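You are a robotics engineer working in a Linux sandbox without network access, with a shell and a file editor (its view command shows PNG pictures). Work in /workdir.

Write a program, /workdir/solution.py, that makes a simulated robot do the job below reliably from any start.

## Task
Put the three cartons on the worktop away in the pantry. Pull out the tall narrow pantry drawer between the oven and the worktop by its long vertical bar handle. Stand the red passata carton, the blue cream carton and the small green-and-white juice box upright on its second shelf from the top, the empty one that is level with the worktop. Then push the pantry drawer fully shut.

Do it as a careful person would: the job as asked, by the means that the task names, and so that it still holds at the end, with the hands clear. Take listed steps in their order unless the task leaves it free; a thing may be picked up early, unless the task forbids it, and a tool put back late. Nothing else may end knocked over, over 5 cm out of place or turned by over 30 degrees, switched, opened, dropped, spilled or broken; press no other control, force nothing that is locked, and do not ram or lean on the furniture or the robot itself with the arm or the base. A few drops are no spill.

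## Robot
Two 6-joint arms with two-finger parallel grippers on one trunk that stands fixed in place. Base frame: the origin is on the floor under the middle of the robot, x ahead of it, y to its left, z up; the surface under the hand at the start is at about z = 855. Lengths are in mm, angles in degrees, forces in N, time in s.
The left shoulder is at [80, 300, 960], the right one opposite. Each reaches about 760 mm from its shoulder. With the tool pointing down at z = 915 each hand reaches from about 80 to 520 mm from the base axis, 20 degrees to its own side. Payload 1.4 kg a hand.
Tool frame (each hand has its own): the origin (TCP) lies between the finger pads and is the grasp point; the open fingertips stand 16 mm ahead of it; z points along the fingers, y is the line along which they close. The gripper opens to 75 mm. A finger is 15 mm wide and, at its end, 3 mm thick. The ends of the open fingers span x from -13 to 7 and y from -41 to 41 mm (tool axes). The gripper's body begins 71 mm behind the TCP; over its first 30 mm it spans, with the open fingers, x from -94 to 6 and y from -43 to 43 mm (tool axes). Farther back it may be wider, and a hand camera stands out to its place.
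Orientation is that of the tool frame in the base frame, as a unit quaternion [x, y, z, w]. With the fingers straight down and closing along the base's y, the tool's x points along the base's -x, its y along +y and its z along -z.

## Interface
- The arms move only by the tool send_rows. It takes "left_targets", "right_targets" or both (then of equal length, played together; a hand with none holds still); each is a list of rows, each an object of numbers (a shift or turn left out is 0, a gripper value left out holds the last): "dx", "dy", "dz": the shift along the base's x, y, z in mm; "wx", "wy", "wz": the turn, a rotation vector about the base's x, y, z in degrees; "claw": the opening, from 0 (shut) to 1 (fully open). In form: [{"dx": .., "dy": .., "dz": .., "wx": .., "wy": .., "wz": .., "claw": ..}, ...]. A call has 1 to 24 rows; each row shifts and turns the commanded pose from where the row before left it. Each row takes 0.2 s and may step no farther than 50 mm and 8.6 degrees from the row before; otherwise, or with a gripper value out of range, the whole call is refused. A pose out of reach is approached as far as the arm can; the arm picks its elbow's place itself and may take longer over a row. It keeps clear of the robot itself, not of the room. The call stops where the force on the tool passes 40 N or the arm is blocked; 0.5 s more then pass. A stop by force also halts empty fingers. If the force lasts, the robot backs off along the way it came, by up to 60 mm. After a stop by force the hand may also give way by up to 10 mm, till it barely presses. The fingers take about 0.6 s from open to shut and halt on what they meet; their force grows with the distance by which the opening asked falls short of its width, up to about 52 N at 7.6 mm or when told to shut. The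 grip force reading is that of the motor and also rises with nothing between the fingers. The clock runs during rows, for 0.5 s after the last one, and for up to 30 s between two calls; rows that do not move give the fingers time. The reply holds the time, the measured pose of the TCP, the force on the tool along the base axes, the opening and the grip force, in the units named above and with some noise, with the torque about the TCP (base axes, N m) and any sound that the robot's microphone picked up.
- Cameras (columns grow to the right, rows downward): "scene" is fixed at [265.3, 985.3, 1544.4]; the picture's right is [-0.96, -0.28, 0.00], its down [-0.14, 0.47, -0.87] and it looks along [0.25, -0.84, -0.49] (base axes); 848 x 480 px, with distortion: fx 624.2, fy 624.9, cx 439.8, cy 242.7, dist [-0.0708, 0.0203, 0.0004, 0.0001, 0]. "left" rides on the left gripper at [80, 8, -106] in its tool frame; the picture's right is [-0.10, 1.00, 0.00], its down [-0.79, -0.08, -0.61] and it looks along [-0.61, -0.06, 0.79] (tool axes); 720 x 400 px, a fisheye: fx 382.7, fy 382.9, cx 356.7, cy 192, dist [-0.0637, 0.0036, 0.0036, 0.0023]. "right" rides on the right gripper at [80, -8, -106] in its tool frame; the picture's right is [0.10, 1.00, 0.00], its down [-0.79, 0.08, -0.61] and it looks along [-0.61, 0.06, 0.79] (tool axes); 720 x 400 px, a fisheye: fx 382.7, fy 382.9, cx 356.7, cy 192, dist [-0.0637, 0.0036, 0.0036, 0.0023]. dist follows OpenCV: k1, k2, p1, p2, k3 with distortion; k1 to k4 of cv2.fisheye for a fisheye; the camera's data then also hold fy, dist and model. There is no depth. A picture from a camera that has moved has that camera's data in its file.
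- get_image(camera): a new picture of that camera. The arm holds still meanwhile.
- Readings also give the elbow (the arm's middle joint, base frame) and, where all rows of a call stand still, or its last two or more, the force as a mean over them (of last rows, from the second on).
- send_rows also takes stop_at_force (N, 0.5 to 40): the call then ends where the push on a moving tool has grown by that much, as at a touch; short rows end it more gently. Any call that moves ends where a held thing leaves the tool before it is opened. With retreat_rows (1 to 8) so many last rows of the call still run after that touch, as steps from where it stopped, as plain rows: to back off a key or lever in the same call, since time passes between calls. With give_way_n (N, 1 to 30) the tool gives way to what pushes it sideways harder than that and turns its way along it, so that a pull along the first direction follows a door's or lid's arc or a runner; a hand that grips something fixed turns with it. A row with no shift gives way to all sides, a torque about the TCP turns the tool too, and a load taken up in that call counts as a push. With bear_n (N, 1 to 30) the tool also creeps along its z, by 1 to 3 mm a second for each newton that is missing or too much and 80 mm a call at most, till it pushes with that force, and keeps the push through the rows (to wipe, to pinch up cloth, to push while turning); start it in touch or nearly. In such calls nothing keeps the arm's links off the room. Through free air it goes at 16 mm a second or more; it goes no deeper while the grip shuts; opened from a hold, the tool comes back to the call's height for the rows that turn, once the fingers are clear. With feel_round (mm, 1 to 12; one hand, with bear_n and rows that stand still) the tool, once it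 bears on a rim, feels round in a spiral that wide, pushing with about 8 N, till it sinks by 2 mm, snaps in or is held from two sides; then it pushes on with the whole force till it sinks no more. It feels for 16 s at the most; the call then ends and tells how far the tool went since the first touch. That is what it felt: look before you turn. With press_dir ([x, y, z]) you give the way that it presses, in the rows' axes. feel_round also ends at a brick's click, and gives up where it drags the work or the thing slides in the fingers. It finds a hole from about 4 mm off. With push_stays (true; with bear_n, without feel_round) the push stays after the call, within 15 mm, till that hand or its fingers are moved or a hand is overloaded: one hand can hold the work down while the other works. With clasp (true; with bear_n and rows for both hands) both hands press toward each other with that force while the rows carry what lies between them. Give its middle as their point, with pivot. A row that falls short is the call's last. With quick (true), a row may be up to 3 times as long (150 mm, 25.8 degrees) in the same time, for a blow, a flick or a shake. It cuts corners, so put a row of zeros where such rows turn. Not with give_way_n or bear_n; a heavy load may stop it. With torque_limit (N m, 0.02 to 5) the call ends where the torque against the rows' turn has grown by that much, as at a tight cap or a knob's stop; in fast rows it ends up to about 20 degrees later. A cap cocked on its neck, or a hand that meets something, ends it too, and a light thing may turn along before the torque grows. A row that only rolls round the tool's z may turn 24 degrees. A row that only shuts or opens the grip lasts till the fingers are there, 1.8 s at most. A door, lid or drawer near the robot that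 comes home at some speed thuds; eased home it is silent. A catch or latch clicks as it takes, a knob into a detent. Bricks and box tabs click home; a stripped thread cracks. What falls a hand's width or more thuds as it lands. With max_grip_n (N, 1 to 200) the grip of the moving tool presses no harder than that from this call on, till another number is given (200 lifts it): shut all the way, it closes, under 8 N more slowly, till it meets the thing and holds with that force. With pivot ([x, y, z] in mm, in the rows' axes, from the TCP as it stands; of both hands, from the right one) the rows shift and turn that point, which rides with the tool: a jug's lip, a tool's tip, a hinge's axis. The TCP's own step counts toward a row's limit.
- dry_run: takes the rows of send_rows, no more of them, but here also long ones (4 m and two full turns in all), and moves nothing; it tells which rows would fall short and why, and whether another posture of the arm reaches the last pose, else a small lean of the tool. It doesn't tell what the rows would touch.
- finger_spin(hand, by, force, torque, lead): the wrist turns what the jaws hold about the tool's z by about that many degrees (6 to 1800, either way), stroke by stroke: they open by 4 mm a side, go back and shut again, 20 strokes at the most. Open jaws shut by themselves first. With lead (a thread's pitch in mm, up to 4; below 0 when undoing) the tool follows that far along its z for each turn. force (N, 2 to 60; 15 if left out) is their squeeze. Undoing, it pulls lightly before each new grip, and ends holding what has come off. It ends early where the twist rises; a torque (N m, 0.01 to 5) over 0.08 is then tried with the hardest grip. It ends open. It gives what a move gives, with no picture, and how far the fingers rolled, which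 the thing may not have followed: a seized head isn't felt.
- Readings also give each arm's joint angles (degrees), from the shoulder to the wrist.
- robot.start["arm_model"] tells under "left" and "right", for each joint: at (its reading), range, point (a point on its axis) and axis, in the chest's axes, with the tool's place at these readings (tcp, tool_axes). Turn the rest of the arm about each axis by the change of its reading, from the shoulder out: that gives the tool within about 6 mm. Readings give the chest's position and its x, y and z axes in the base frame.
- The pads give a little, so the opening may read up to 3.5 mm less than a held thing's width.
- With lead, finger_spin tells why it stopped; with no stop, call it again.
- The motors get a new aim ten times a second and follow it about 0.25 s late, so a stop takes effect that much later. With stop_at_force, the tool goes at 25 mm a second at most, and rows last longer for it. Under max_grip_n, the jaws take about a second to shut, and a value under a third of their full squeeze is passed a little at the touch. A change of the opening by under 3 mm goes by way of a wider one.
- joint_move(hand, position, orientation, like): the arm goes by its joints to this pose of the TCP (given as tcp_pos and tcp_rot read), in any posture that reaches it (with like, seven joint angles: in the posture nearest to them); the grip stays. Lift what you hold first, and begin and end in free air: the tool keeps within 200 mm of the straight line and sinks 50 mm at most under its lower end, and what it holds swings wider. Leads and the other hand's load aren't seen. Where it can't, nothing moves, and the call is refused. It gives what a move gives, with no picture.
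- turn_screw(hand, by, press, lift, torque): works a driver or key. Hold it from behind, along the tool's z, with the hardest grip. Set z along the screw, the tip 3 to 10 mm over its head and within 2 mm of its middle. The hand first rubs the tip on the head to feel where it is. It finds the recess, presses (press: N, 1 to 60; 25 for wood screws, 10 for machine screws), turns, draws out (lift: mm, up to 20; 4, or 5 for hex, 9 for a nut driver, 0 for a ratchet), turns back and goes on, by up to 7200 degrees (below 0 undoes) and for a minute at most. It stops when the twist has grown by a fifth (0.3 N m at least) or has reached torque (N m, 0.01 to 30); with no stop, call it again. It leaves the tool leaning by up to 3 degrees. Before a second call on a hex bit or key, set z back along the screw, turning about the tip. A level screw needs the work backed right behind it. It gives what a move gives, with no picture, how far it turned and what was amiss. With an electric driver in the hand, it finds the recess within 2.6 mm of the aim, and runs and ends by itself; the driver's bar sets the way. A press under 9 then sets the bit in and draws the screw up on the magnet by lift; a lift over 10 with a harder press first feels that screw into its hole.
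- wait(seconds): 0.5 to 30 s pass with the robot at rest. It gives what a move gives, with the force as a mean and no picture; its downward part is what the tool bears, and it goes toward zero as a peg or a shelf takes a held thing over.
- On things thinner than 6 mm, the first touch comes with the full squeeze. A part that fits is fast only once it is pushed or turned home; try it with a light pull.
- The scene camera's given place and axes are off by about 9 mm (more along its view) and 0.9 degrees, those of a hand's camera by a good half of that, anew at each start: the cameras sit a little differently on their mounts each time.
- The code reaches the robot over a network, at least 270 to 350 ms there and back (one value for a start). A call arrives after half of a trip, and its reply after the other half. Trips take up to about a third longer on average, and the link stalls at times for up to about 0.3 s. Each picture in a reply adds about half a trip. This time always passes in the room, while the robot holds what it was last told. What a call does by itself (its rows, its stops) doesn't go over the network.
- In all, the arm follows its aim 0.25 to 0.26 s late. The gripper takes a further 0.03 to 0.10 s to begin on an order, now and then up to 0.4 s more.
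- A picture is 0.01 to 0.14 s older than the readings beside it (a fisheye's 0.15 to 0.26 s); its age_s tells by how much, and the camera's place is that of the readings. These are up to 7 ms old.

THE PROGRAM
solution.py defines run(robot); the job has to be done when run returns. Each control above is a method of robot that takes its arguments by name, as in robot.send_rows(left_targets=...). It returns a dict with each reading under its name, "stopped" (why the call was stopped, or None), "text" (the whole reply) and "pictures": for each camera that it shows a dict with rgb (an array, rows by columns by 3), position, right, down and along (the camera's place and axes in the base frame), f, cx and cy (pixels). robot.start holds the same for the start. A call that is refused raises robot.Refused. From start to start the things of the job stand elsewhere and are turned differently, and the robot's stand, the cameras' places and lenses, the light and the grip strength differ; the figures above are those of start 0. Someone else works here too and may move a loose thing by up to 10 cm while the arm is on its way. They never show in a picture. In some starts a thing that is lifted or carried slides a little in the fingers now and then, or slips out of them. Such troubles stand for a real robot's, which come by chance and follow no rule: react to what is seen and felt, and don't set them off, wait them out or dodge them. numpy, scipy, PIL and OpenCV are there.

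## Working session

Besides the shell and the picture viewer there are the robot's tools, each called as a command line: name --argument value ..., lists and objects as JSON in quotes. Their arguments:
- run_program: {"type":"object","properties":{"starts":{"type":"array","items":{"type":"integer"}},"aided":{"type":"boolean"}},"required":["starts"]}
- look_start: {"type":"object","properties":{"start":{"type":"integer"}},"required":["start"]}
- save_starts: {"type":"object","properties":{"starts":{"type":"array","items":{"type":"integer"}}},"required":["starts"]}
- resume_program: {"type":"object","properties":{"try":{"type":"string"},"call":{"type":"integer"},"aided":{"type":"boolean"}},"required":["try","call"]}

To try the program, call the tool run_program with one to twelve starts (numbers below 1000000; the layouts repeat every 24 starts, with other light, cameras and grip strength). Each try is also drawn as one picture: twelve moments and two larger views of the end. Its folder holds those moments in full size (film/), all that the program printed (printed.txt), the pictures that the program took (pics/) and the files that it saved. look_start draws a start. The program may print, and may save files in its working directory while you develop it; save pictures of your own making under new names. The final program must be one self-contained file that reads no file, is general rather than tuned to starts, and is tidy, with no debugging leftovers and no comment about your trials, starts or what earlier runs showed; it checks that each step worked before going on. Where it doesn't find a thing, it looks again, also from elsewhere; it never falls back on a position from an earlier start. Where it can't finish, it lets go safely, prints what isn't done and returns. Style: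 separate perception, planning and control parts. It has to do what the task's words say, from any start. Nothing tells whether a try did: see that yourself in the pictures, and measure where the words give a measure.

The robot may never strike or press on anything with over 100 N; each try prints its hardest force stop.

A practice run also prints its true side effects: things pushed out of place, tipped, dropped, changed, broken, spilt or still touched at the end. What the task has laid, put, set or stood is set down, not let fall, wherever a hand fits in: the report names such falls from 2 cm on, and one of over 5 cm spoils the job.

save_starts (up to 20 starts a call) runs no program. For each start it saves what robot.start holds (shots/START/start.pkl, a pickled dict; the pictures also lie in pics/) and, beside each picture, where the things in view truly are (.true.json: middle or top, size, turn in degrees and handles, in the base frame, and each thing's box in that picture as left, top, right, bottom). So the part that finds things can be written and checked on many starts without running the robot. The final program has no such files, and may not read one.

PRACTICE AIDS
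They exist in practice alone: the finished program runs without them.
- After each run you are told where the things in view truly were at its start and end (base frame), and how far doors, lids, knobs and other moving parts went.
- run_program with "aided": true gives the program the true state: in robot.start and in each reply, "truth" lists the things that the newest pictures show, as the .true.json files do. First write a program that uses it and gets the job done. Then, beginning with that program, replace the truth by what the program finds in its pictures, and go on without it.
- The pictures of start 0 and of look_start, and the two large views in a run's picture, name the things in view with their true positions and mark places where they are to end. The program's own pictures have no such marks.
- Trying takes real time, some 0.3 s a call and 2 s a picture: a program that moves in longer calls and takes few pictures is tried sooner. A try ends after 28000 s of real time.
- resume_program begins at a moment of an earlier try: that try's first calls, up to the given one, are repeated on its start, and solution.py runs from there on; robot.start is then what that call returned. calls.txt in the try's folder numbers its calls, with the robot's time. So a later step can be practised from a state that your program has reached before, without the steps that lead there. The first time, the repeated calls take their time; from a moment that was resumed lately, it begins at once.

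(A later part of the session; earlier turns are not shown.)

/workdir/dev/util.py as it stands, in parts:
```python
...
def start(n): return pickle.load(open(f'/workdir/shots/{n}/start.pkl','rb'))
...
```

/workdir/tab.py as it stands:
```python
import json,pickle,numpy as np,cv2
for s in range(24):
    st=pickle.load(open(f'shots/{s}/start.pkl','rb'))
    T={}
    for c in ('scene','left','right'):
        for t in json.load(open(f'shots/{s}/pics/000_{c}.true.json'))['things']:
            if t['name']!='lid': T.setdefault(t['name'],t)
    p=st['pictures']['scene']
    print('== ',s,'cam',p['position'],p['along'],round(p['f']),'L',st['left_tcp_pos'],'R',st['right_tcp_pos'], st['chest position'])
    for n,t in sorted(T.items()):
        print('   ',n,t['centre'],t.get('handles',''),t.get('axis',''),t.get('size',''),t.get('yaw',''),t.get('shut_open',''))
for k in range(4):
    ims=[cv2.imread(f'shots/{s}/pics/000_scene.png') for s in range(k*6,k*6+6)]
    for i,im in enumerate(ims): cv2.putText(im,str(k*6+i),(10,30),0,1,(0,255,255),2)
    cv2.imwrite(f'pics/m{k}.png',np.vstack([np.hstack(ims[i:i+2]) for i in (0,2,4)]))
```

```bash
cd /workdir && cat dev/ba.py dev/model0.py dev/ba4.py; sed -n 1,60p dev/ba3.py; python3 tab.py
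```

```text
import sys; sys.path.insert(0,'dev')
from util import *
from fit0 import *
from model0 import *
from fing0 import toolcam
from ov import draw
import copy
def moved(c,x):
    d=copy.copy(c); d.p=c.p+c.R@x[:3]; d.R=c.R@Rot.from_rotvec(x[3:6]).as_matrix(); return d
def finger_pts(side,w=75):
    P=[];T=[];D=[]
    for s in (1,-1):
        inner=np.array([[x,s*(w/2-1.1),z] for x,z in ((-1.2,12),(-15.7,-5),(-26.4,-22),(-36.9,-38))])
        outer=np.array([[11.9,s*(w/2+y),z] for y,z in ((-1.6,14),(4.4,-18.4),(18.3,-51.8))])
        for line,dark in ((inner,(0,s,0)),(outer,(0,-s,0))):
            for a,b in zip(line,line[1:]):
                for f in (0.15,0.38,0.62,0.85): P.append(a+(b-a)*f); T.append((b-a)/np.linalg.norm(b-a)); D.append(dark)
    for y in (8,12,16,20,24): P.append([7.6,side*y,-64]); T.append([0,1,0]); D.append([0,0,-1])
    for y in (-4,-8,-12,-16,-20): P.append([7.7,side*y,-74]); T.append([0,1,0]); D.append([0,0,-1])
    return np.array(P),np.array(T),np.array(D,float)
def mount(cs,side):
    sig=np.array([3,3,6,.005,.005,.005]); P,T,D=finger_pts(side); c=cs[0]
    uv=c.project(P); t=c.project(P+T*.5)-uv; t/=np.linalg.norm(t,axis=1)[:,None]; n=np.c_[-t[:,1],t[:,0]]
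    kind=np.sign(((c.project(P+D)-uv)*n).sum(1)); x=np.zeros(6)
    for it in range(2):
        uv=moved(c,x*sig).project(P)
        J=np.stack([((moved(c,(x+e*.1)*sig).project(P)-uv)*n).sum(1)*10 for e in np.eye(6)],1)
        pk=np.mean([profiles(k.rgb.mean(2).astype(np.float32),np.ones(k.rgb.shape[:2],np.float32),uv,n,kind,np.zeros(len(P)),40) for k in cs],0)
        x,H,a,tg,sc=align(pk,J,x,40,tries=3000*(it==0),noise=1.0)
    return x*sig
def handmask(c,w=75):
    m=np.ones((400,720),np.uint8)
    for s in (1,-1):
        P=np.array([[-1.2,w/2-1.1,16],[11.9,w/2-1,17],[-15.7,w/2-1.1,-5],[-37,w/2-1.1,-38],[-60,w/2-1,-70],[11.9,w/2+18.3,-51.8],[11.9,w/2+24,-68],[9,w/2+15,-85]])*[1,s,1]
        cv2.fillConvexPoly(m,cv2.convexHull(c.project(P).astype(np.int32)),0)
    P=np.array([[7.6,y,-64] for y in np.linspace(-60,60,9)]+[[7.6,y,-110] for y in np.linspace(60,-60,9)])
    cv2.fillPoly(m,[c.project(P).astype(np.int32)],0)
    yy,xx=np.mgrid[:400,:720]; m[np.hypot(xx-c.c[0],yy-c.c[1])>375]=0
    return cv2.erode(m,np.ones((9,9),np.uint8)).astype(np.float32)
def boxes(m):
    g=type('G',(),m)
    return [((g.uB+2,g.vL,100),(g.uF-2,g.vS-2,g.zT-2)),((g.uWB,g.vW,g.zW2+2),(g.uW-2,2000,853)),((g.uWB,g.vW,0),(g.uD-2,2000,850))]
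def samples(E,fr):
    P=np.concatenate([a+(b-a)*f[:,None] for (a,b,*_),f in zip(E,fr)])
    return P
def attrs(E,fr):
    idx=np.concatenate([[i]*len(f) for i,f in enumerate(fr)]).astype(int)
    T=np.array([(b-a)/np.linalg.norm(b-a) for a,b,*_ in E])[idx]; D=np.array([e[3] for e in E])[idx]; K=np.array([e[2] for e in E])[idx]
    return idx,T,D,K
def pick(c,E,bx,free):
    fr=[]
    for a,b,*_ in E:
        f=np.linspace(0.02,0.98,200); P=a+(b-a)*f[:,None]; uv=c.project(P); h,w=free.shape
        ok=(uv[:,0]>3)&(uv[:,0]<w-4)&(uv[:,1]>3)&(uv[:,1]<h-4)&~hidden(c.p,P,bx)
        ok[ok]=free[uv[ok,1].astype(int),uv[ok,0].astype(int)]>0
        L=np.r_[0,np.cumsum(np.minimum(np.linalg.norm(np.diff(uv,axis=0),axis=1),50))]//9
        fr.append(f[ok&np.r_[False,np.diff(L)>0]])
    return fr
def fitpose(c0,x,sig,m,free,reach,tries,edges=edges,boxes=boxes):
    E=edges(m); c=moved(c0,x*sig); fr=pick(c,E,boxes(m),free); P=samples(E,fr); idx,T,D,K=attrs(E,fr)
    uv=c.project(P); t=c.project(P+T)-uv; t/=np.linalg.norm(t,axis=1)[:,None]; n=np.c_[-t[:,1],t[:,0]]
    kind=np.where(K=='step',np.sign(((c.project(P+D)-uv)*n).sum(1)),np.select([K=='gap',K=='bar',K=='rail'],[2,3,4],0))
    side=np.cross(T,P-c.p); side/=np.linalg.norm(side,axis=1)[:,None]
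    half=np.abs(((c.project(P+side*m.get('rbar',7.5))-uv)*n).sum(1))*(K=='bar')
    J=np.stack([((moved(c0,(x+e*.05)*sig).project(P)-uv)*n).sum(1)*20 for e in np.eye(6)],1)
    pk=profiles(c.rgb.mean(2).astype(np.float32),free,uv,n,kind,half,reach)
    x1,H,a,tg,sc=align(pk,J,x,reach,tries=tries)
    d=J@(x1-x); grid=np.arange(pk.shape[1])/2-reach
    w=pk*np.exp(-(grid[None]-d[:,None])**2/2/fitpose.gate**2); a2=w.sum(1); tg=(w*grid).sum(1)/(a2+1e-9)
    return x1,dict(fr=fr,q=uv+n*tg[:,None],n=n,ok=a2>0.25,idx=idx,good=(a>0.25).mean(),H=H)
fitpose.gate=3
def bundle(V,m,free_keys,edges=edges):
    keys=list(free_keys); nk=len(keys); N=nk+6*len(V); H=np.zeros((N,N)); b=np.zeros(N)
    Es=[edges(m)]+[edges({**m,k:m[k]+0.5}) for k in keys]; stats={}
    for i,v in enumerate(V):
        o=v['obs']; 
        def r(E,x): return ((moved(v['c'],x*v['sig']).project(samples(E,o['fr']))-o['q'])*o['n']).sum(1)
        r0=r(Es[0],v['x']); w=o['ok']/(1+(r0/1.5)**2)/4*(o['good']>0.3)
        J=np.stack([(r(E,v['x'])-r0)*2 for E in Es[1:]]+[(r(Es[0],v['x']+e*.02)-r0)*50 for e in np.eye(6)],1)
        ix=np.r_[np.arange(nk),nk+6*i+np.arange(6)]
        H[np.ix_(ix,ix)]+=J.T@(J*w[:,None]); b[ix]-=J.T@(w*r0)
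        H[ix[nk:],ix[nk:]]+=1; b[ix[nk:]]-=v['x']
        for j,rr,ok in zip(o['idx'],r0,o['ok']): stats.setdefault(Es[0][j][4],[]).append((abs(rr),ok))
    H[np.arange(nk),np.arange(nk)]+=1/15**2
    d=np.linalg.solve(H,b)
    for k,dk in zip(keys,d): m[k]+=dk
    for i,v in enumerate(V): v['x']=v['x']+d[nk+6*i:nk+6*i+6]
    return {k:(len(s),round(np.mean([o for _,o in s]),2),round(float(np.median([r for r,o in s if o] or [9])),2)) for k,s in stats.items()},dict(zip(keys,np.sqrt(np.diag(np.linalg.inv(H)))[:nk].round(1)))
def handviews(log,n):
    V=[]
    for h,side in (('left',1),('right',-1)):
        L=[e for e in log if e['cam']==h]
        if not L: continue
        tc=[toolcam(e['pic'],e['read'],h) for e in L]; mt=mount(tc,side); print(h,'mount',mt.round(3))
        free=handmask(moved(tc[0],mt))
        V+=[dict(c=moved(kcam(e['pic'],n),mt),sig=np.array([10,10,10,.04,.04,.04]),x=np.zeros(6),free=free,e=e,hand=h,n=n) for e in L]
    return V
if __name__=='__main__':
    V=[dict(c=kcam(start(n)['pictures']['scene'],n),sig=np.array([5,5,10,.01,.01,.01]),x=np.zeros(6),free=np.ones((480,848),np.float32)) for n in range(24)]
    V+=handviews(pickle.load(open('runs/005_start23/log.pkl','rb')),23)
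    m={k:float(v) for k,v in P0.items()}
    keys='uF vP vS uS zT zFt uB uW zW2 uWB vW uD zO vO zB zg1 zd1 zd2 vD vwin zwin vO2'.split()
    for it in range(7):
        fitpose.gate=[4,4,3,3,2,2,2][it]
        for v in V:
            if it in (0,2,4): v['x'],_=fitpose(v['c'],v['x'],v['sig'],m,v['free'],50 if v['c'].fish else 30,4000)
            v['x'],v['obs']=fitpose(v['c'],v['x'],v['sig'],m,v['free'],12,0)
        st,sd=bundle(V,m,keys)
        print({k:round(float(m[k]),1) for k in keys}); 
    print(st); print(sd); print([round(float(v['obs']['good']),2) for v in V])
    pickle.dump((V,m),open('dev/ba1.pkl','wb'))
import numpy as np
P0=dict(uF=-53,uC=-72,vP=148,vS=168,uS=-53,zT=1468,zU=1447,zFt=1444,uB=-630,uW=-108,zW2=832,uWB=-712,vW=172,uD=-125,zO=888,vO=-152,zB=150,
 zg1=755,zd1=672,zd2=400,vD=195,vwin=-230,zwin=985,zwin2=1260,uO=-50,zh1=828,zh2=700,zk1=770,zk2=620,uk=-70,uh=0,vO2=-750,zOh=1294,uOh=-10,vD2=1080,vL=-1050,vg1=-147,vg2=-770,uT=-48,vT=165,vS2=165)
def edges(m):
    g=type('G',(),m)
    E=[]
    def step(a,b,dark,name): E.append((np.array(a,float),np.array(b,float),'step',np.array(dark,float),name))
    def gap(a,b,name): E.append((np.array(a,float),np.array(b,float),'gap',np.zeros(3),name))
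    def bar(a,b,name): E.append((np.array(a,float),np.array(b,float),'bar',np.zeros(3),name))
    bar((0,0,240),(0,0,1390),'bar')
    step((g.uF,g.vP,g.zB),(g.uF,g.vP,g.zFt),(0,1,0),'front right')
    step((g.uF,-g.vP,g.zFt),(g.uF,g.vP,g.zFt),(0,0,1),'front top')
    step((g.uF,g.vO,g.zO),(g.uF,g.vO,g.zFt),(0,-1,0),'oven right')
    step((g.uF,g.vO2,g.zO),(g.uF,g.vO2,g.zFt),(0,1,0),'oven left')
    step((g.uF,g.vO,g.zO),(g.uF,g.vO2,g.zO),(0,0,1),'oven bottom')
    step((g.uO,g.vwin,g.zwin),(g.uO,g.vwin,g.zwin2),(0,1,0),'win right')
    step((g.uO,g.vwin,g.zwin),(g.uO,-900-g.vwin,g.zwin),(0,0,-1),'win bottom')
    gap((g.uF,g.vg1,g.zB),(g.uF,g.vg1,g.zO),'gap1')
    gap((g.uF,g.vg2,g.zB),(g.uF,g.vg2,g.zO),'gap2')
    gap((g.uF,-750,g.zg1),(g.uF,-150,g.zg1),'gap3')
    step((g.uF,g.vP,g.zB),(g.uF,g.vL,g.zB),(0,0,-1),'bottom')
    step((g.uT,g.vS,g.zT),(g.uT,g.vL,g.zT),(1,0,-1),'top front')
    step((g.uS,g.vT,g.zT),(g.uB,g.vT,g.zT),(0,1,-1),'top side')
    step((g.uS,g.vS,860),(g.uS,g.vS,g.zT),(0,-1,0),'side front')
    step((g.uB,g.vS,860),(g.uB,g.vS,g.zT),(1,0,0),'side back')
    step((g.uW,g.vW,855),(g.uB,g.vW,855),(0,-1,1),'worktop left')
    step((g.uW,g.vW,855),(g.uW,1400,855),(1,0,-1),'worktop front')
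    step((g.uW,g.vD,g.zW2),(g.uW,1400,g.zW2),(1,0,1),'worktop under')
    gap((g.uWB,g.vW,855),(g.uWB,1400,855),'worktop back')
    step((g.uD,g.vD,g.zB),(g.uD,g.vD,800),(0,-1,0),'base left')
    gap((g.uD,g.vD,g.zd1),(g.uD,g.vD2,g.zd1),'gap4')
    gap((g.uD,g.vD,g.zd2),(g.uD,g.vD2,g.zd2),'gap5')
    return E
from ba import *
from kin import *
import model0
from ba3 import boxes2
from scipy.optimize import least_squares
np.set_printoptions(linewidth=200,suppress=True,precision=2)
def edges3(m,op,eye,n):
    g=type('G',(),m); E=[]
    for e in model0.edges(m):
        if e[4]=='side front' or (op>0 and e[4] in ('bar','front right','front top','bottom','gap1','oven right')): continue
        E.append(e)
    def add(a,b,kind,d,name,faces=None,outline=False):
        a=np.array(a,float)
        if faces:
            k=sum(np.dot(eye-a,f)>0 for f in faces)
            if k==0 or (outline and k==2): return
        E.append((a,np.array(b,float),kind,np.array(d,float),name))
    if eye[1]<150: add((g.uS,g.vS,880),(g.uS,g.vS,1440),'step',(-1,-1,0),'side front')
    if op>0:
        u0=op-85; u1=-45
        add((op,0,240),(op,0,1390),'bar',(0,0,0),'obar')
        add((op+g.uF,g.vFo,200),(op+g.uF,g.vFo,1440),'any',(0,0,0),'front outer',[(1,0,0),(0,1,0)])
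        add((op+g.uI,g.vFo,200),(op+g.uI,g.vFo,1440),'any',(0,0,0),'front inner',[(-1,0,0),(0,1,0)])
        add((op+g.uI,-g.vFo,200),(op+g.uI,-g.vFo,1440),'any',(0,0,0),'front far',[(-1,0,0),(0,-1,0)])
        add((g.uS2,g.vC,200),(g.uS2,g.vC,1440),'any',(0,0,0),'carcass inner',[(1,0,0),(0,-1,0)])
        for s in (1,-1):
            for z,nm,f in ((g.zS,'top',1),(g.zSu,'under',-1),(g.zJ,'jtop',1),(g.zJu,'junder',-1),(g.zL,'ltop',1)): add((u0,s*g.vSh,z),(u1,s*g.vSh,z),'any',(0,0,0),f'shelf {nm} {s}',[(0,s,0),(0,0,f)])
            for z,nm in ((g.zR,''),(g.zRj,'j'),(g.zRl,'l')): add((u0,s*g.vR,z),(u1,s*g.vR,z),'rail',(0,0,0),f'rail{nm} {s}')
    return E
def rebase(W,h):
    Q=[from_reading(h,v['e']['read'][h+'_joint angles']) for v in W]
    def pred(z,v,q):
        o,K=kframe(v['n']); c0=v['raw']; p,R,_=fk(h,q); p1,R1,_=fk(h,q+np.radians(z[:6])); p=(p-o)@K; p1=(p1-o)@K; dR=K.T@R1@R.T@K
        c=copy.copy(c0); c.p=p1+dR@(c0.p-p); c.R=dR@c0.R; return moved(c,np.r_[z[6:9],np.radians(z[9:])])
    def diff(a,b): return np.r_[a.R.T@(b.p-a.p),Rot.from_matrix(a.R.T@b.R).as_rotvec()]
    cur=[moved(v['c'],v['x']*v['sig']) for v in W]
    Ls=[np.linalg.cholesky(np.linalg.inv(np.linalg.inv(v['obs']['H'])*np.outer(v['sig'],v['sig'])+np.diag([1.5]*3+[.003]*3)**2)) for v in W]
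    def res(z): return np.concatenate([z[:6]/2,z[6:]/[1,1,1.5,.25,.25,.25]]+[L.T@diff(c,pred(z,v,q))*(v['obs']['good']>0.6) for v,q,c,L in zip(W,Q,cur,Ls)])
    z=least_squares(res,np.zeros(12),loss='soft_l1').x; print(h,z)
    for v,q in zip(W,Q): v['c']=pred(z,v,q); v['sig']=np.array([2,2,2,.004,.004,.004]); v['x']=np.zeros(6)
def bundle2(V,m,keys):
    nk=len(keys); N=nk+6*len(V); H=np.zeros((N,N)); b=np.zeros(N); stats={}
    for i,v in enumerate(V):
        o=v['obs']; Es=[v['ef'](m)]+[v['ef']({**m,k:m[k]+0.5}) for k in keys]
        def r(E,x): return ((moved(v['c'],x*v['sig']).project(samples(E,o['fr']))-o['q'])*o['n']).sum(1)
        r0=r(Es[0],v['x']); w=o['ok']/(1+(r0/1.5)**2)/4*(o['good']>0.3)
        J=np.stack([(r(E,v['x'])-r0)*2 for E in Es[1:]]+[(r(Es[0],v['x']+e*.02)-r0)*50 for e in np.eye(6)],1)
        ix=np.r_[np.arange(nk),nk+6*i+np.arange(6)]
        H[np.ix_(ix,ix)]+=J.T@(J*w[:,None]); b[ix]-=J.T@(w*r0); H[ix[nk:],ix[nk:]]+=1; b[ix[nk:]]-=v['x']
        for j,rr,ok in zip(o['idx'],r0,o['ok']): stats.setdefault(Es[0][j][4],[]).append((abs(rr),ok))
    H[np.arange(nk),np.arange(nk)]+=1/15**2; d=np.linalg.solve(H,b)
    for k,dk in zip(keys,d): m[k]+=dk
    for i,v in enumerate(V): v['x']=v['x']+d[nk+6*i:nk+6*i+6]
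    return {k:(len(s),round(float(np.mean([o for _,o in s])),2),round(float(np.median([r for r,o in s if o] or [9])),2)) for k,s in stats.items()}
if __name__=='__main__':
    V,m=pickle.load(open('dev/ba3.pkl','rb')); m.update(uS2=-50,uS=-50)
    V.append(dict(c=kcam(loadpic('runs/004_start4/pics/026_scene'),4),sig=V[4]['sig'],x=V[4]['x'].copy(),free=V[4]['free'],op=418.3))
    for v in V:
        v['raw']=v['c']; v['ef']=lambda m,v=v,eye=moved(v['c'],v['x']*v['sig']).p:edges3(m,v['op'],eye,0)
    keys='uF vP vS uS zT zFt uB uW zW2 uWB vW uD zO vO zB zg1 zd1 zd2 vD vwin zwin vO2 vg1 vg2 uT vT uO zSu zJu vSh vR zR uI zL zRj zRl vC vFo uS2'.split()
    for it in range(9):
        if it in (0,2,4,6):
            for n,h in ((23,'left'),(23,'right'),(13,'right')): rebase([v for v in V if v.get('n')==n and v.get('hand')==h],h)
        fitpose.gate=[5,4,4,3,3,2,2,2,2][it]
        for v in V:
            kw=dict(edges=v['ef'],boxes=lambda m:boxes2(m,v['op']))
            if it in (0,2,4,6) and v['c'].fish: v['x'],_=fitpose(v['c'],v['x'],v['sig'],m,v['free'],20,500,**kw)
            v['x'],v['obs']=fitpose(v['c'],v['x'],v['sig'],m,v['free'],14,0,**kw)
        st=bundle2(V,m,keys)
    print({k:round(float(m[k]),1) for k in keys}); print(st); print(np.array([v['obs']['good'] for v in V[64:]]))
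    print(np.sqrt(np.mean([(v['x']*v['sig'])**2 for v in V if v['c'].fish],0))*[1,1,1,57,57,57])
    ims=[]
    for i in (14,17,22,28):
        v=V[64+i]; c=moved(v['c'],v['x']*v['sig']); ims+=[draw(c,v['ef'](m))]
    cv2.imwrite('pics/a.png',np.vstack([np.hstack(ims[i:i+2]) for i in (0,2)]))
    for v in V: del v['ef']
    pickle.dump((V,m),open('dev/ba4.pkl','wb'))
from ba import *
import model0
D0=dict(zS=850,zSu=838,zJ=1130,zJu=1118,vSh=114.5,vR=112,zR=900,uI=-70,uSh=-75,zL=570,zRj=1180,zRl=620,uS=-50,vS=164.5,vC=147,uFo=-50,vFo=145,rbar=7.5)
def edges2(m,op):
    g=type('G',(),m); E=[]
    for e in model0.edges(m):
        if e[4] in ('bar','front right','front top','side front','bottom','gap1'):
            if op>0 or e[4]=='side front': continue
        E.append(e)
    def add(a,b,kind,d,name): E.append((np.array(a,float),np.array(b,float),kind,np.array(d,float),name))
    if op>0:
        u0=op+g.uSh-5; u1=-45
        add((op,0,240),(op,0,1390),'bar',(0,0,0),'obar')
        add((op+g.uFo,g.vFo,200),(op+g.uFo,g.vFo,1440),'any',(0,0,0),'front outer')
        add((op+g.uI,g.vFo,200),(op+g.uI,g.vFo,1440),'any',(0,0,0),'front inner')
        add((op+g.uI,-g.vFo,200),(op+g.uI,-g.vFo,1440),'any',(0,0,0),'front far')
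        add((g.uS,g.vC,200),(g.uS,g.vC,1440),'any',(0,0,0),'carcass inner')
        for s in (1,-1):
            for z,n in ((g.zS,'top'),(g.zSu,'under'),(g.zJ,'jtop'),(g.zJu,'junder'),(g.zL,'ltop')): add((u0,s*g.vSh,z),(u1,s*g.vSh,z),'any',(0,0,0),f'shelf {n} {s}')
            for z,n in ((g.zR,''),(g.zRj,'j'),(g.zRl,'l')): add((u0,s*g.vR,z),(u1,s*g.vR,z),'rail',(0,0,0),f'rail{n} {s}')
    return E
def boxes2(m,op):
    g=type('G',(),m); B=boxes(m)
    if op>0:
        B+=[((op+g.uI+1,-144,150),(op+g.uFo-1,144,1443))]+[((-60,-113,z-11),(op-76,113,z-1)) for z in (g.zS,g.zJ,g.zL)]
    return B
if __name__=='__main__':
    V,m=pickle.load(open('dev/ba2.pkl','rb')); m={**m,**D0}
    W=handviews(pickle.load(open('runs/006_start13/log.pkl','rb')),13)
    for v in V: v['op']=0
    for v in W:
        v['op']=411.7*(v['e']['tag']=='open')
        kw=dict(edges=lambda m:edges2(m,v['op']),boxes=lambda m:boxes2(m,v['op']))
        v['x'],_=fitpose(v['c'],v['x'],v['sig'],m,v['free'],50,6000,**kw); v['x'],v['obs']=fitpose(v['c'],v['x'],v['sig'],m,v['free'],12,0,**kw)
    print([round(float(v['obs']['good']),2) for v in W])
    pickle.dump((V+W,m),open('dev/ba3.pkl','wb'))
    ims=[]
    for i in (14,17,22,28):
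        v=W[i]; c=moved(v['c'],v['x']*v['sig']); print(c.p.round()); ims+=[draw(c,[]),draw(c,edges2(m,v['op']))]
    cv2.imwrite('pics/a.png',np.vstack([np.hstack(ims[i:i+2]) for i in (0,2,4,6)]))
==  0 cam [ 265.3  985.3 1544.4] [ 0.2483 -0.8366 -0.4883] 624 L [393.8, 300.4, 891.7] R [394.3, -300.2, 885.7] [-0.0, 0.2, 960.0]
    double cream carton [665.0, -321.0, 921.0]   [57.0, 57.0, 133.0] -158.0 
    juice box [541.0, -293.0, 914.0]   [48.0, 38.0, 118.0] -178.0 
    narrow pantry drawer [919.0, 60.0, 745.0] [[769.0, 210.0, 1010.0]] [-0.71, 0.71, 0.0]   [0.0, 440.0]
    passata carton [725.0, -37.0, 921.0]   [75.0, 47.0, 133.0] 86.0 
    red cup [764.0, -552.0, 925.0]   [76.0, 74.0, 140.0] -45.0 
    top drawer [549.0, -453.0, 723.0] [[366.0, -270.0, 770.0]] [-0.71, 0.71, 0.0]   [0.0, 430.0]
==  1 cam [-647.8 -205.3 1723.6] [ 0.8017 -0.0447 -0.596 ] 624 L [397.9, 302.4, 885.0] R [161.8, -542.0, 887.8] [-0.1, 0.1, 960.0]
    double cream carton [168.0, -657.0, 921.0]   [57.0, 57.0, 133.0] -18.0 
    juice box [0.0, -658.0, 914.0]   [48.0, 38.0, 118.0] -143.0 
    narrow pantry drawer [492.0, -558.0, 745.0] [[492.0, -345.0, 1010.0]] [0.0, 1.0, 0.0]   [0.0, 440.0]
    passata carton [56.0, -554.0, 921.0]   [75.0, 47.0, 133.0] -106.0 
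    red cup [-50.0, -894.0, 925.0]   [76.0, 74.0, 140.0] -90.0 
    top drawer [-132.0, -658.0, 723.0] [[-132.0, -400.0, 770.0]] [0.0, 1.0, 0.0]   [0.0, 430.0]
==  2 cam [ -222.9 -1301.9  2237.5] [ 0.379   0.6839 -0.6235] 624 L [399.0, 301.1, 885.8] R [397.5, -300.2, 885.4] [0.1, -0.2, 959.9]
    double cream carton [664.0, -431.0, 921.0]   [57.0, 57.0, 133.0] -91.0 
    juice box [478.0, -407.0, 914.0]   [48.0, 38.0, 118.0] -63.0 
    narrow pantry drawer [919.0, 60.0, 745.0] [[769.0, 210.0, 1010.0]] [-0.71, 0.71, 0.0]   [0.0, 440.0]
    passata carton [564.0, -214.0, 921.0]   [75.0, 47.0, 133.0] 137.0 
    red cup [641.0, -618.0, 925.0]   [76.0, 74.0, 140.0] -45.0 
    top drawer [549.0, -453.0, 723.0] [[366.0, -270.0, 770.0]] [-0.71, 0.71, 0.0]   [0.0, 430.0]
==  3 cam [  32.1 -569.  1948.8] [ 0.3727  0.481  -0.7936] 523 L [393.8, 299.9, 888.4] R [398.0, -300.0, 884.5] [0.1, 0.0, 959.9]
    double cream carton [633.0, -397.0, 921.0]   [57.0, 57.0, 133.0] -37.0 
    juice box [456.0, -433.0, 914.0]   [48.0, 38.0, 118.0] 144.0 
    narrow pantry drawer [919.0, -11.0, 745.0] [[769.0, 140.0, 1010.0]] [-0.71, 0.71, 0.0]   [0.0, 440.0]
    passata carton [705.0, -325.0, 921.0]   [75.0, 47.0, 133.0] -78.0 
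    top drawer [549.0, -523.0, 723.0] [[366.0, -341.0, 770.0]] [-0.71, 0.71, 0.0]   [0.0, 430.0]
==  4 cam [   8.4 -809.9 1728.5] [ 0.3847  0.6974 -0.6047] 558 L [398.7, 301.9, 886.1] R [398.0, -301.0, 884.9] [0.0, -0.0, 959.8]
    double cream carton [601.0, -339.0, 921.0]   [57.0, 57.0, 133.0] 167.0 
    juice box [466.0, -411.0, 914.0]   [48.0, 38.0, 118.0] 138.0 
    narrow pantry drawer [919.0, 60.0, 745.0] [[769.0, 210.0, 1010.0]] [-0.71, 0.71, 0.0]   [0.0, 440.0]
    passata carton [682.0, -234.0, 921.0]   [75.0, 47.0, 133.0] 55.0 
    red cup [617.0, -642.0, 925.0]   [76.0, 74.0, 140.0] -45.0 
    top drawer [549.0, -453.0, 723.0] [[366.0, -270.0, 770.0]] [-0.71, 0.71, 0.0]   [0.0, 430.0]
==  5 cam [  36.8  -56.  1520.3] [ 0.6956 -0.471  -0.5425] 344 L [398.1, 297.6, 886.0] R [398.0, -299.5, 884.7] [-0.1, -0.0, 960.0]
    double cream carton [94.0, -698.0, 921.0]   [57.0, 57.0, 133.0] 179.0 
    juice box [49.0, -630.0, 914.0]   [48.0, 38.0, 118.0] -88.0 
    narrow pantry drawer [543.0, -608.0, 745.0] [[542.0, -395.0, 1010.0]] [0.0, 1.0, 0.0]   [0.0, 440.0]
    passata carton [256.0, -610.0, 921.0]   [75.0, 47.0, 133.0] -78.0 
==  6 cam [-157.8  940.9 1989.9] [ 0.4246 -0.6262 -0.6539] 624 L [393.4, 297.5, 891.8] R [305.5, -298.0, 884.5] [-0.1, 0.0, 960.0]
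    double cream carton [595.0, -346.0, 921.0]   [57.0, 57.0, 133.0] 108.0 
    juice box [465.0, -375.0, 914.0]   [48.0, 38.0, 118.0] -106.0 
    narrow pantry drawer [919.0, 60.0, 745.0] [[769.0, 210.0, 1010.0]] [-0.71, 0.71, 0.0]   [0.0, 440.0]
    passata carton [585.0, -189.0, 921.0]   [75.0, 47.0, 133.0] 56.0 
    top drawer [549.0, -453.0, 723.0] [[366.0, -270.0, 770.0]] [-0.71, 0.71, 0.0]   [0.0, 430.0]
==  7 cam [ 259.2 1025.2 2038.5] [ 0.2089 -0.6878 -0.6952] 624 L [398.8, 302.6, 884.9] R [396.6, -302.6, 884.1] [-0.0, -0.1, 959.9]
    double cream carton [609.0, -363.0, 921.0]   [57.0, 57.0, 133.0] -134.0 
    juice box [412.0, -417.0, 914.0]   [48.0, 38.0, 118.0] 106.0 
    narrow pantry drawer [919.0, -11.0, 745.0] [[769.0, 140.0, 1010.0]] [-0.71, 0.71, 0.0]   [0.0, 440.0]
    passata carton [712.0, -317.0, 921.0]   [75.0, 47.0, 133.0] -177.0 
    top drawer [549.0, -523.0, 723.0] [[366.0, -341.0, 770.0]] [-0.71, 0.71, 0.0]   [0.0, 430.0]
==  8 cam [-103.7 -742.9 1848.1] [ 0.4322  0.5339 -0.7267] 602 L [396.8, 298.7, 886.6] R [398.3, -300.9, 885.3] [-0.1, -0.0, 959.9]
    double cream carton [691.0, -530.0, 921.0]   [57.0, 57.0, 133.0] 99.0 
    juice box [326.0, -482.0, 914.0]   [48.0, 38.0, 118.0] -12.0 
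    narrow pantry drawer [707.0, -152.0, 745.0] [[557.0, -2.0, 1010.0]] [-0.71, 0.71, 0.0]   [0.0, 440.0]
    passata carton [638.0, -441.0, 921.0]   [75.0, 47.0, 133.0] -52.0 
    top drawer [337.0, -665.0, 723.0] [[154.0, -482.0, 770.0]] [-0.71, 0.71, 0.0]   [0.0, 430.0]
==  9 cam [-494.6 -187.1 1896.1] [ 0.6925 -0.1365 -0.7084] 624 L [395.1, 300.6, 888.6] R [160.7, -539.6, 889.1] [-0.0, -0.1, 960.0]
    double cream carton [31.0, -787.0, 921.0]   [57.0, 57.0, 133.0] 7.0 
    juice box [89.0, -703.0, 914.0]   [48.0, 38.0, 118.0] -179.0 
    narrow pantry drawer [492.0, -658.0, 745.0] [[492.0, -445.0, 1010.0]] [0.0, 1.0, 0.0]   [0.0, 440.0]
    passata carton [242.0, -715.0, 921.0]   [75.0, 47.0, 133.0] -50.0 
    top drawer [-132.0, -758.0, 723.0] [[-132.0, -500.0, 770.0]] [0.0, 1.0, 0.0]   [0.0, 430.0]
==  10 cam [ -50.4  -60.  2056. ] [ 0.3799 -0.0511 -0.9236] 549 L [397.5, 299.3, 884.3] R [307.1, -299.8, 884.5] [0.0, -0.2, 959.9]
    double cream carton [649.0, -513.0, 921.0]   [57.0, 57.0, 133.0] -162.0 
    juice box [294.0, -590.0, 914.0]   [48.0, 38.0, 118.0] 90.0 
    narrow pantry drawer [707.0, -223.0, 745.0] [[557.0, -72.0, 1010.0]] [-0.71, 0.71, 0.0]   [0.0, 440.0]
    passata carton [533.0, -389.0, 921.0]   [75.0, 47.0, 133.0] 69.0 
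==  11 cam [  85.3 -100.7 2150.9] [ 0.2538 -0.0026 -0.9673] 585 L [397.5, 300.3, 885.3] R [398.0, -302.5, 884.2] [0.0, -0.1, 960.2]
    double cream carton [515.0, -684.0, 921.0]   [57.0, 57.0, 133.0] 150.0 
    juice box [253.0, -614.0, 914.0]   [48.0, 38.0, 118.0] -159.0 
    narrow pantry drawer [778.0, -152.0, 745.0] [[628.0, -2.0, 1010.0]] [-0.71, 0.71, 0.0]   [0.0, 440.0]
    passata carton [528.0, -540.0, 921.0]   [75.0, 47.0, 133.0] 118.0 
    top drawer [407.0, -665.0, 723.0] [[225.0, -482.0, 770.0]] [-0.71, 0.71, 0.0]   [0.0, 430.0]
==  12 cam [-394.1 -449.7 1720.2] [ 0.7047  0.3539 -0.6149] 527 L [397.4, 298.7, 887.0] R [379.8, -409.4, 886.3] [0.1, 0.2, 960.0]
    double cream carton [597.0, -516.0, 921.0]   [57.0, 57.0, 133.0] 41.0 
    juice box [472.0, -622.0, 914.0]   [48.0, 38.0, 118.0] 151.0 
    narrow pantry drawer [637.0, -223.0, 745.0] [[486.0, -72.0, 1010.0]] [-0.71, 0.71, 0.0]   [0.0, 440.0]
    passata carton [407.0, -515.0, 921.0]   [75.0, 47.0, 133.0] 117.0 
    top drawer [266.0, -736.0, 723.0] [[83.0, -553.0, 770.0]] [-0.71, 0.71, 0.0]   [0.0, 430.0]
==  13 cam [   14.  -1174.6  2029.5] [ 0.2466  0.6928 -0.6777] 624 L [398.1, 299.2, 885.0] R [398.2, -298.6, 884.4] [-0.0, 0.1, 960.0]
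    double cream carton [462.0, -525.0, 921.0]   [57.0, 57.0, 133.0] -46.0 
    juice box [447.0, -611.0, 914.0]   [48.0, 38.0, 118.0] 152.0 
    narrow pantry drawer [813.0, -117.0, 745.0] [[663.0, 34.0, 1010.0]] [-0.71, 0.71, 0.0]   [0.0, 440.0]
    passata carton [546.0, -458.0, 921.0]   [75.0, 47.0, 133.0] 89.0 
    top drawer [443.0, -630.0, 723.0] [[260.0, -447.0, 770.0]] [-0.71, 0.71, 0.0]   [0.0, 430.0]
==  14 cam [  45.7  -19.1 1505.9] [ 0.7348 -0.1528 -0.6608] 341 L [396.5, 302.3, 884.4] R [292.5, -378.3, 884.5] [-0.2, -0.1, 960.0]
    double cream carton [593.0, -618.0, 921.0]   [57.0, 57.0, 133.0] -169.0 
    juice box [304.0, -653.0, 914.0]   [48.0, 38.0, 118.0] -79.0 
    narrow pantry drawer [637.0, -223.0, 745.0] [[486.0, -72.0, 1010.0]] [-0.71, 0.71, 0.0]   [0.0, 440.0]
    passata carton [450.0, -451.0, 921.0]   [75.0, 47.0, 133.0] 15.0 
    top drawer [266.0, -736.0, 723.0] [[83.0, -553.0, 770.0]] [-0.71, 0.71, 0.0]   [0.0, 430.0]
==  15 cam [-213.   969.  1914.2] [ 0.4964 -0.6391 -0.5875] 624 L [398.2, 297.7, 886.2] R [307.0, -298.2, 884.9] [0.1, 0.1, 960.3]
    double cream carton [618.0, -491.0, 921.0]   [57.0, 57.0, 133.0] 122.0 
    juice box [576.0, -284.0, 914.0]   [48.0, 38.0, 118.0] -2.0 
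    narrow pantry drawer [919.0, 60.0, 745.0] [[769.0, 210.0, 1010.0]] [-0.71, 0.71, 0.0]   [0.0, 440.0]
    passata carton [484.0, -259.0, 921.0]   [75.0, 47.0, 133.0] 40.0 
    top drawer [549.0, -453.0, 723.0] [[366.0, -270.0, 770.0]] [-0.71, 0.71, 0.0]   [0.0, 430.0]
==  16 cam [-521.7 -412.2 1875. ] [ 0.6824  0.049  -0.7294] 624 L [396.1, 302.5, 887.5] R [398.0, -300.3, 884.7] [-0.1, 0.0, 959.9]
    double cream carton [73.0, -786.0, 921.0]   [57.0, 57.0, 133.0] -107.0 
    juice box [4.0, -694.0, 914.0]   [48.0, 38.0, 118.0] -122.0 
    narrow pantry drawer [492.0, -608.0, 745.0] [[492.0, -395.0, 1010.0]] [0.0, 1.0, 0.0]   [0.0, 440.0]
    passata carton [279.0, -794.0, 921.0]   [75.0, 47.0, 133.0] -154.0 
==  17 cam [ 165.6 -800.5 1827.6] [ 0.2463  0.675  -0.6955] 491 L [395.7, 300.5, 886.0] R [306.7, -301.9, 884.6] [0.1, 0.1, 960.1]
    double cream carton [515.0, -465.0, 921.0]   [57.0, 57.0, 133.0] 63.0 
    juice box [434.0, -314.0, 914.0]   [48.0, 38.0, 118.0] -72.0 
    narrow pantry drawer [919.0, 60.0, 745.0] [[769.0, 210.0, 1010.0]] [-0.71, 0.71, 0.0]   [0.0, 440.0]
    passata carton [612.0, -173.0, 921.0]   [75.0, 47.0, 133.0] 135.0 
    top drawer [549.0, -453.0, 723.0] [[366.0, -270.0, 770.0]] [-0.71, 0.71, 0.0]   [0.0, 430.0]
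==  18 cam [ 479.9  607.6 1687.3] [-0.1707 -0.8078 -0.5642] 624 L [396.9, 302.6, 886.3] R [185.7, -624.2, 887.0] [0.0, -0.0, 960.0]
    double cream carton [251.0, -768.0, 921.0]   [57.0, 57.0, 133.0] 18.0 
    juice box [115.0, -550.0, 914.0]   [48.0, 38.0, 118.0] 154.0 
    narrow pantry drawer [543.0, -608.0, 745.0] [[542.0, -395.0, 1010.0]] [0.0, 1.0, 0.0]   [0.0, 440.0]
    passata carton [324.0, -642.0, 921.0]   [75.0, 47.0, 133.0] 18.0 
    red cup [0.0, -940.0, 925.0]   [76.0, 74.0, 140.0] -90.0 
    top drawer [-82.0, -708.0, 723.0] [[-82.0, -450.0, 770.0]] [0.0, 1.0, 0.0]   [0.0, 430.0]
==  19 cam [  53.8   13.8 1522.7] [ 0.8451  0.1172 -0.5216] 410 L [399.2, 303.0, 886.2] R [398.8, -300.8, 885.0] [-0.0, 0.0, 960.1]
    double cream carton [762.0, -310.0, 921.0]   [57.0, 57.0, 133.0] -137.0 
    juice box [530.0, -364.0, 914.0]   [48.0, 38.0, 118.0] -107.0 
    narrow pantry drawer [919.0, 60.0, 745.0] [[769.0, 210.0, 1010.0]] [-0.71, 0.71, 0.0]   [0.0, 440.0]
    passata carton [605.0, -272.0, 921.0]   [75.0, 47.0, 133.0] -148.0 
    red cup [652.0, -607.0, 925.0]   [76.0, 74.0, 140.0] -45.0 
    top drawer [549.0, -453.0, 723.0] [[366.0, -270.0, 770.0]] [-0.71, 0.71, 0.0]   [0.0, 430.0]
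==  20 cam [  99.1  833.8 2102. ] [ 0.3087 -0.564  -0.7659] 624 L [397.8, 299.9, 885.9] R [399.0, -301.5, 884.4] [0.1, 0.1, 959.9]
    double cream carton [723.0, -322.0, 921.0]   [57.0, 57.0, 133.0] 142.0 
    juice box [611.0, -280.0, 914.0]   [48.0, 38.0, 118.0] 175.0 
    narrow pantry drawer [919.0, -11.0, 745.0] [[769.0, 140.0, 1010.0]] [-0.71, 0.71, 0.0]   [0.0, 440.0]
    passata carton [665.0, -159.0, 921.0]   [75.0, 47.0, 133.0] 130.0 
    top drawer [549.0, -523.0, 723.0] [[366.0, -341.0, 770.0]] [-0.71, 0.71, 0.0]   [0.0, 430.0]
==  21 cam [-158.1 -973.2 1885.9] [ 0.4475  0.6774 -0.5838] 624 L [398.1, 297.0, 884.9] R [396.5, -299.8, 884.0] [0.1, -0.2, 960.1]
    double cream carton [722.0, -302.0, 921.0]   [57.0, 57.0, 133.0] -1.0 
    juice box [569.0, -339.0, 914.0]   [48.0, 38.0, 118.0] -43.0 
    narrow pantry drawer [919.0, -11.0, 745.0] [[769.0, 140.0, 1010.0]] [-0.71, 0.71, 0.0]   [0.0, 440.0]
    passata carton [650.0, -192.0, 921.0]   [75.0, 47.0, 133.0] 95.0 
    red cup [703.0, -626.0, 925.0]   [76.0, 74.0, 140.0] -45.0 
    top drawer [549.0, -523.0, 723.0] [[366.0, -341.0, 770.0]] [-0.71, 0.71, 0.0]   [0.0, 430.0]
==  22 cam [  34.7  -56.2 1515.9] [ 0.67   -0.4656 -0.5781] 412 L [398.5, 299.6, 885.2] R [396.8, -299.6, 884.4] [-0.1, 0.1, 960.0]
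    double cream carton [120.0, -883.0, 921.0]   [57.0, 57.0, 133.0] -155.0 
    juice box [151.0, -747.0, 914.0]   [48.0, 38.0, 118.0] 36.0 
    narrow pantry drawer [543.0, -558.0, 745.0] [[542.0, -345.0, 1010.0]] [0.0, 1.0, 0.0]   [0.0, 440.0]
    passata carton [241.0, -571.0, 921.0]   [75.0, 47.0, 133.0] -116.0 
==  23 cam [  54.3   19.5 1527.6] [ 0.8614  0.1677 -0.4795] 413 L [396.9, 300.0, 885.9] R [397.9, -299.9, 884.3] [-0.0, 0.1, 960.0]
    double cream carton [837.0, -281.0, 921.0]   [57.0, 57.0, 133.0] -116.0 
    juice box [664.0, -193.0, 914.0]   [48.0, 38.0, 118.0] -50.0 
    narrow pantry drawer [919.0, -11.0, 745.0] [[769.0, 140.0, 1010.0]] [-0.71, 0.71, 0.0]   [0.0, 440.0]
    passata carton [698.0, -107.0, 921.0]   [75.0, 47.0, 133.0] -126.0 
    top drawer [549.0, -523.0, 723.0] [[366.0, -341.0, 770.0]] [-0.71, 0.71, 0.0]   [0.0, 430.0]
```

View /workdir/start0/pics/000_scene.png

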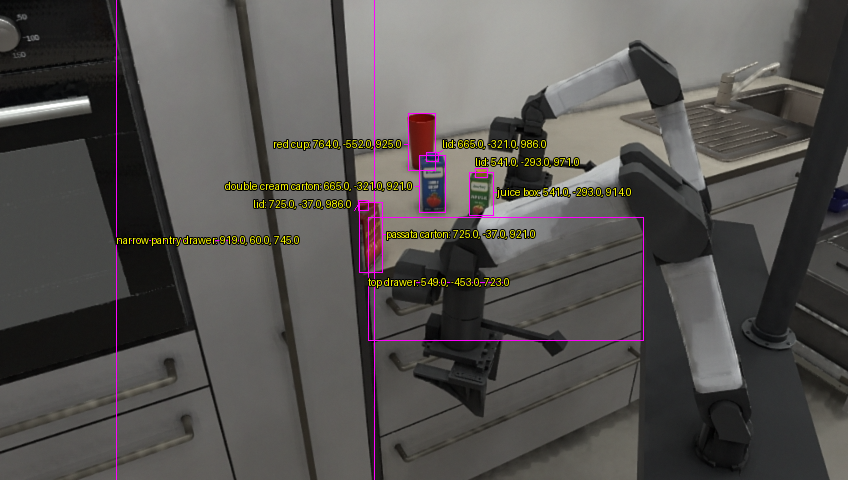

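```bash
cd /workdir
python3 - <<'EOF'
import sys; sys.path.insert(0,'dev')
from util import *
ims=[]
for n in range(24):
    s=start(n); im=s['pictures']['scene']['rgb'][...,::-1].copy()
    cv2.putText(im,str(n),(10,40),0,1.3,(0,255,255),3)
    ims.append(cv2.resize(im,(424,240),interpolation=cv2.INTER_AREA))
cv2.imwrite('pics/a.png',np.vstack([np.hstack(ims[i:i+4]) for i in range(0,24,4)]))
EOF
```

```text
(no output)
```

View /workdir/pics/a.png

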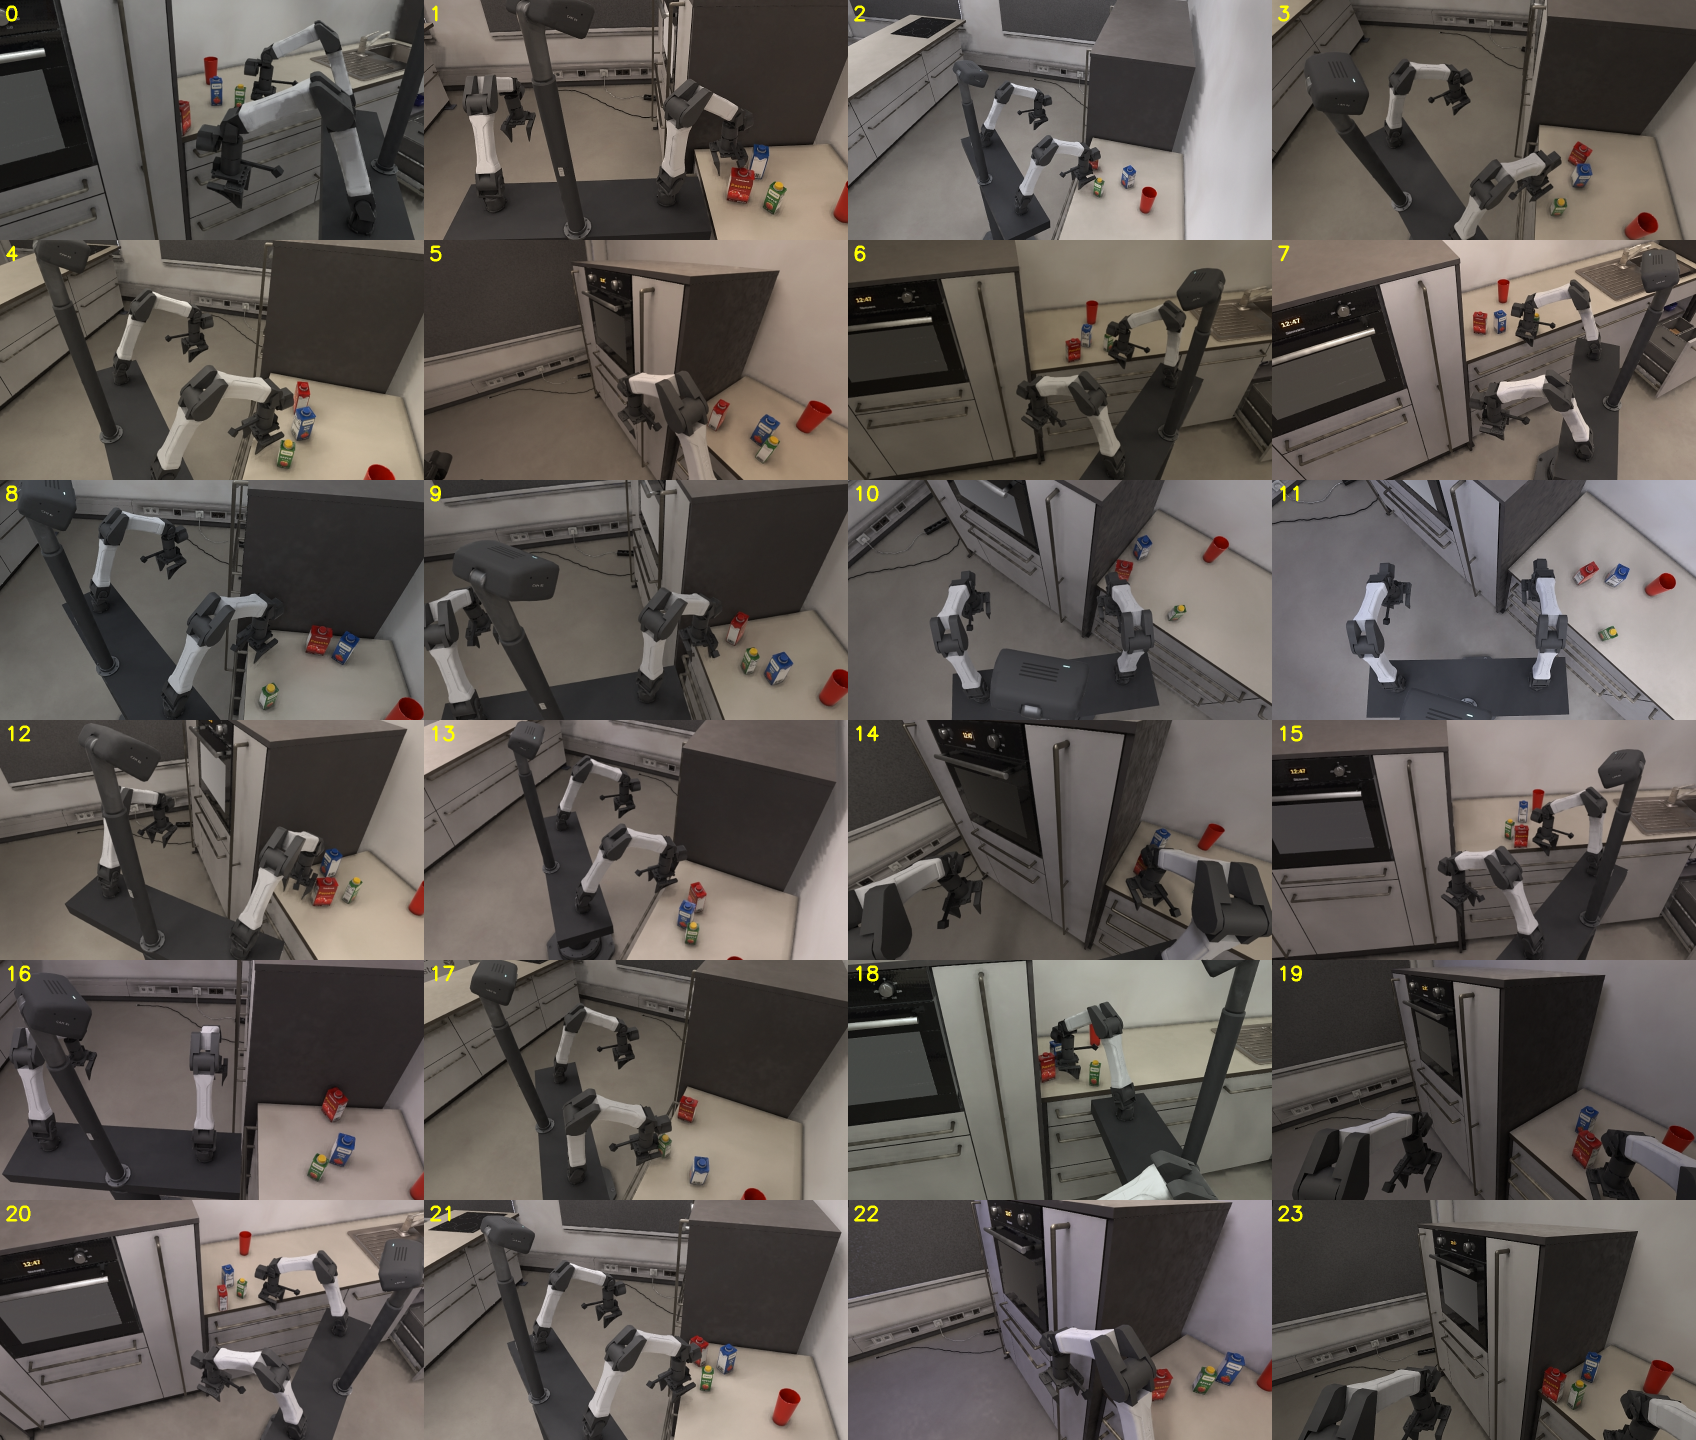

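```bash
cd /workdir && python3 - <<'EOF'
import sys; sys.path.insert(0,'dev')
from util import *
log=pickle.load(open('runs/006_start13/log.pkl','rb'))
L=[e for e in log if e['tag']=='open']
print(len(L),[e['cam'] for e in L])
ims=[cv2.resize(L[i]['pic']['rgb'][::-1,::-1,::-1],(720,400)) for i in (2,5,10,16)]
C=[e for e in log if e['tag']!='open']
ims+=[C[i]['pic']['rgb'][::-1,::-1,::-1] for i in (1,9)]
cv2.imwrite('pics/a.png',np.vstack([np.hstack(ims[i:i+2]) for i in (0,2,4)]))
print(log[0]['truth'])
EOF
```

```text
23 ['scene', 'right', 'right', 'right', 'right', 'right', 'right', 'right', 'right', 'right', 'right', 'right', 'right', 'right', 'right', 'right', 'right', 'right', 'right', 'right', 'right', 'right', 'right']
[{'name': 'narrow pantry drawer', 'centre': [813.0, -117.0, 745.0], 'handles': [[663.0, 34.0, 1010.0]], 'moves': 'slides', 'axis': [-0.71, 0.71, 0.0], 'now': 0.0, 'shut_open': [0.0, 440.0]}, {'name': 'juice box', 'centre': [447.0, -611.0, 914.0], 'size': [48.0, 38.0, 118.0], 'yaw': 152.0, 'tilt': 0, 'foot_top_z': [855.0, 973.0]}, {'name': 'passata carton', 'centre': [546.0, -458.0, 921.0], 'size': [75.0, 47.0, 133.0], 'yaw': 89.0, 'tilt': 0, 'foot_top_z': [855.0, 988.0]}, {'name': 'double cream carton', 'centre': [462.0, -525.0, 921.0], 'size': [57.0, 57.0, 133.0], 'yaw': -46.0, 'tilt': 0, 'foot_top_z': [855.0, 988.0]}, {'name': 'lid', 'centre': [546.0, -458.0, 986.0], 'size': [27.0, 27.0, 11.0], 'yaw': 89.0, 'tilt': 0, 'foot_top_z': [980.0, 991.0]}, {'name': 'lid', 'centre': [462.0, -525.0, 986.0], 'size': [27.0, 27.0, 11.0], 'yaw': -46.0, 'tilt': 0, 'foot_top_z': [980.0, 991.0]}, {'name': 'lid', 'centre': [447.0, -611.0, 971.0], 'size': [27.0, 27.0, 11.0], 'yaw': 152.0, 'tilt': 0, 'foot_top_z': [965.0, 976.0]}, {'name': 'top drawer', 'centre': [443.0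, -630.0, 723.0], 'handles': [[260.0, -447.0, 770.0]], 'moves': 'slides', 'axis': [-0.71, 0.71, 0.0], 'now': 0.0, 'shut_open': [0.0, 430.0]}]
```

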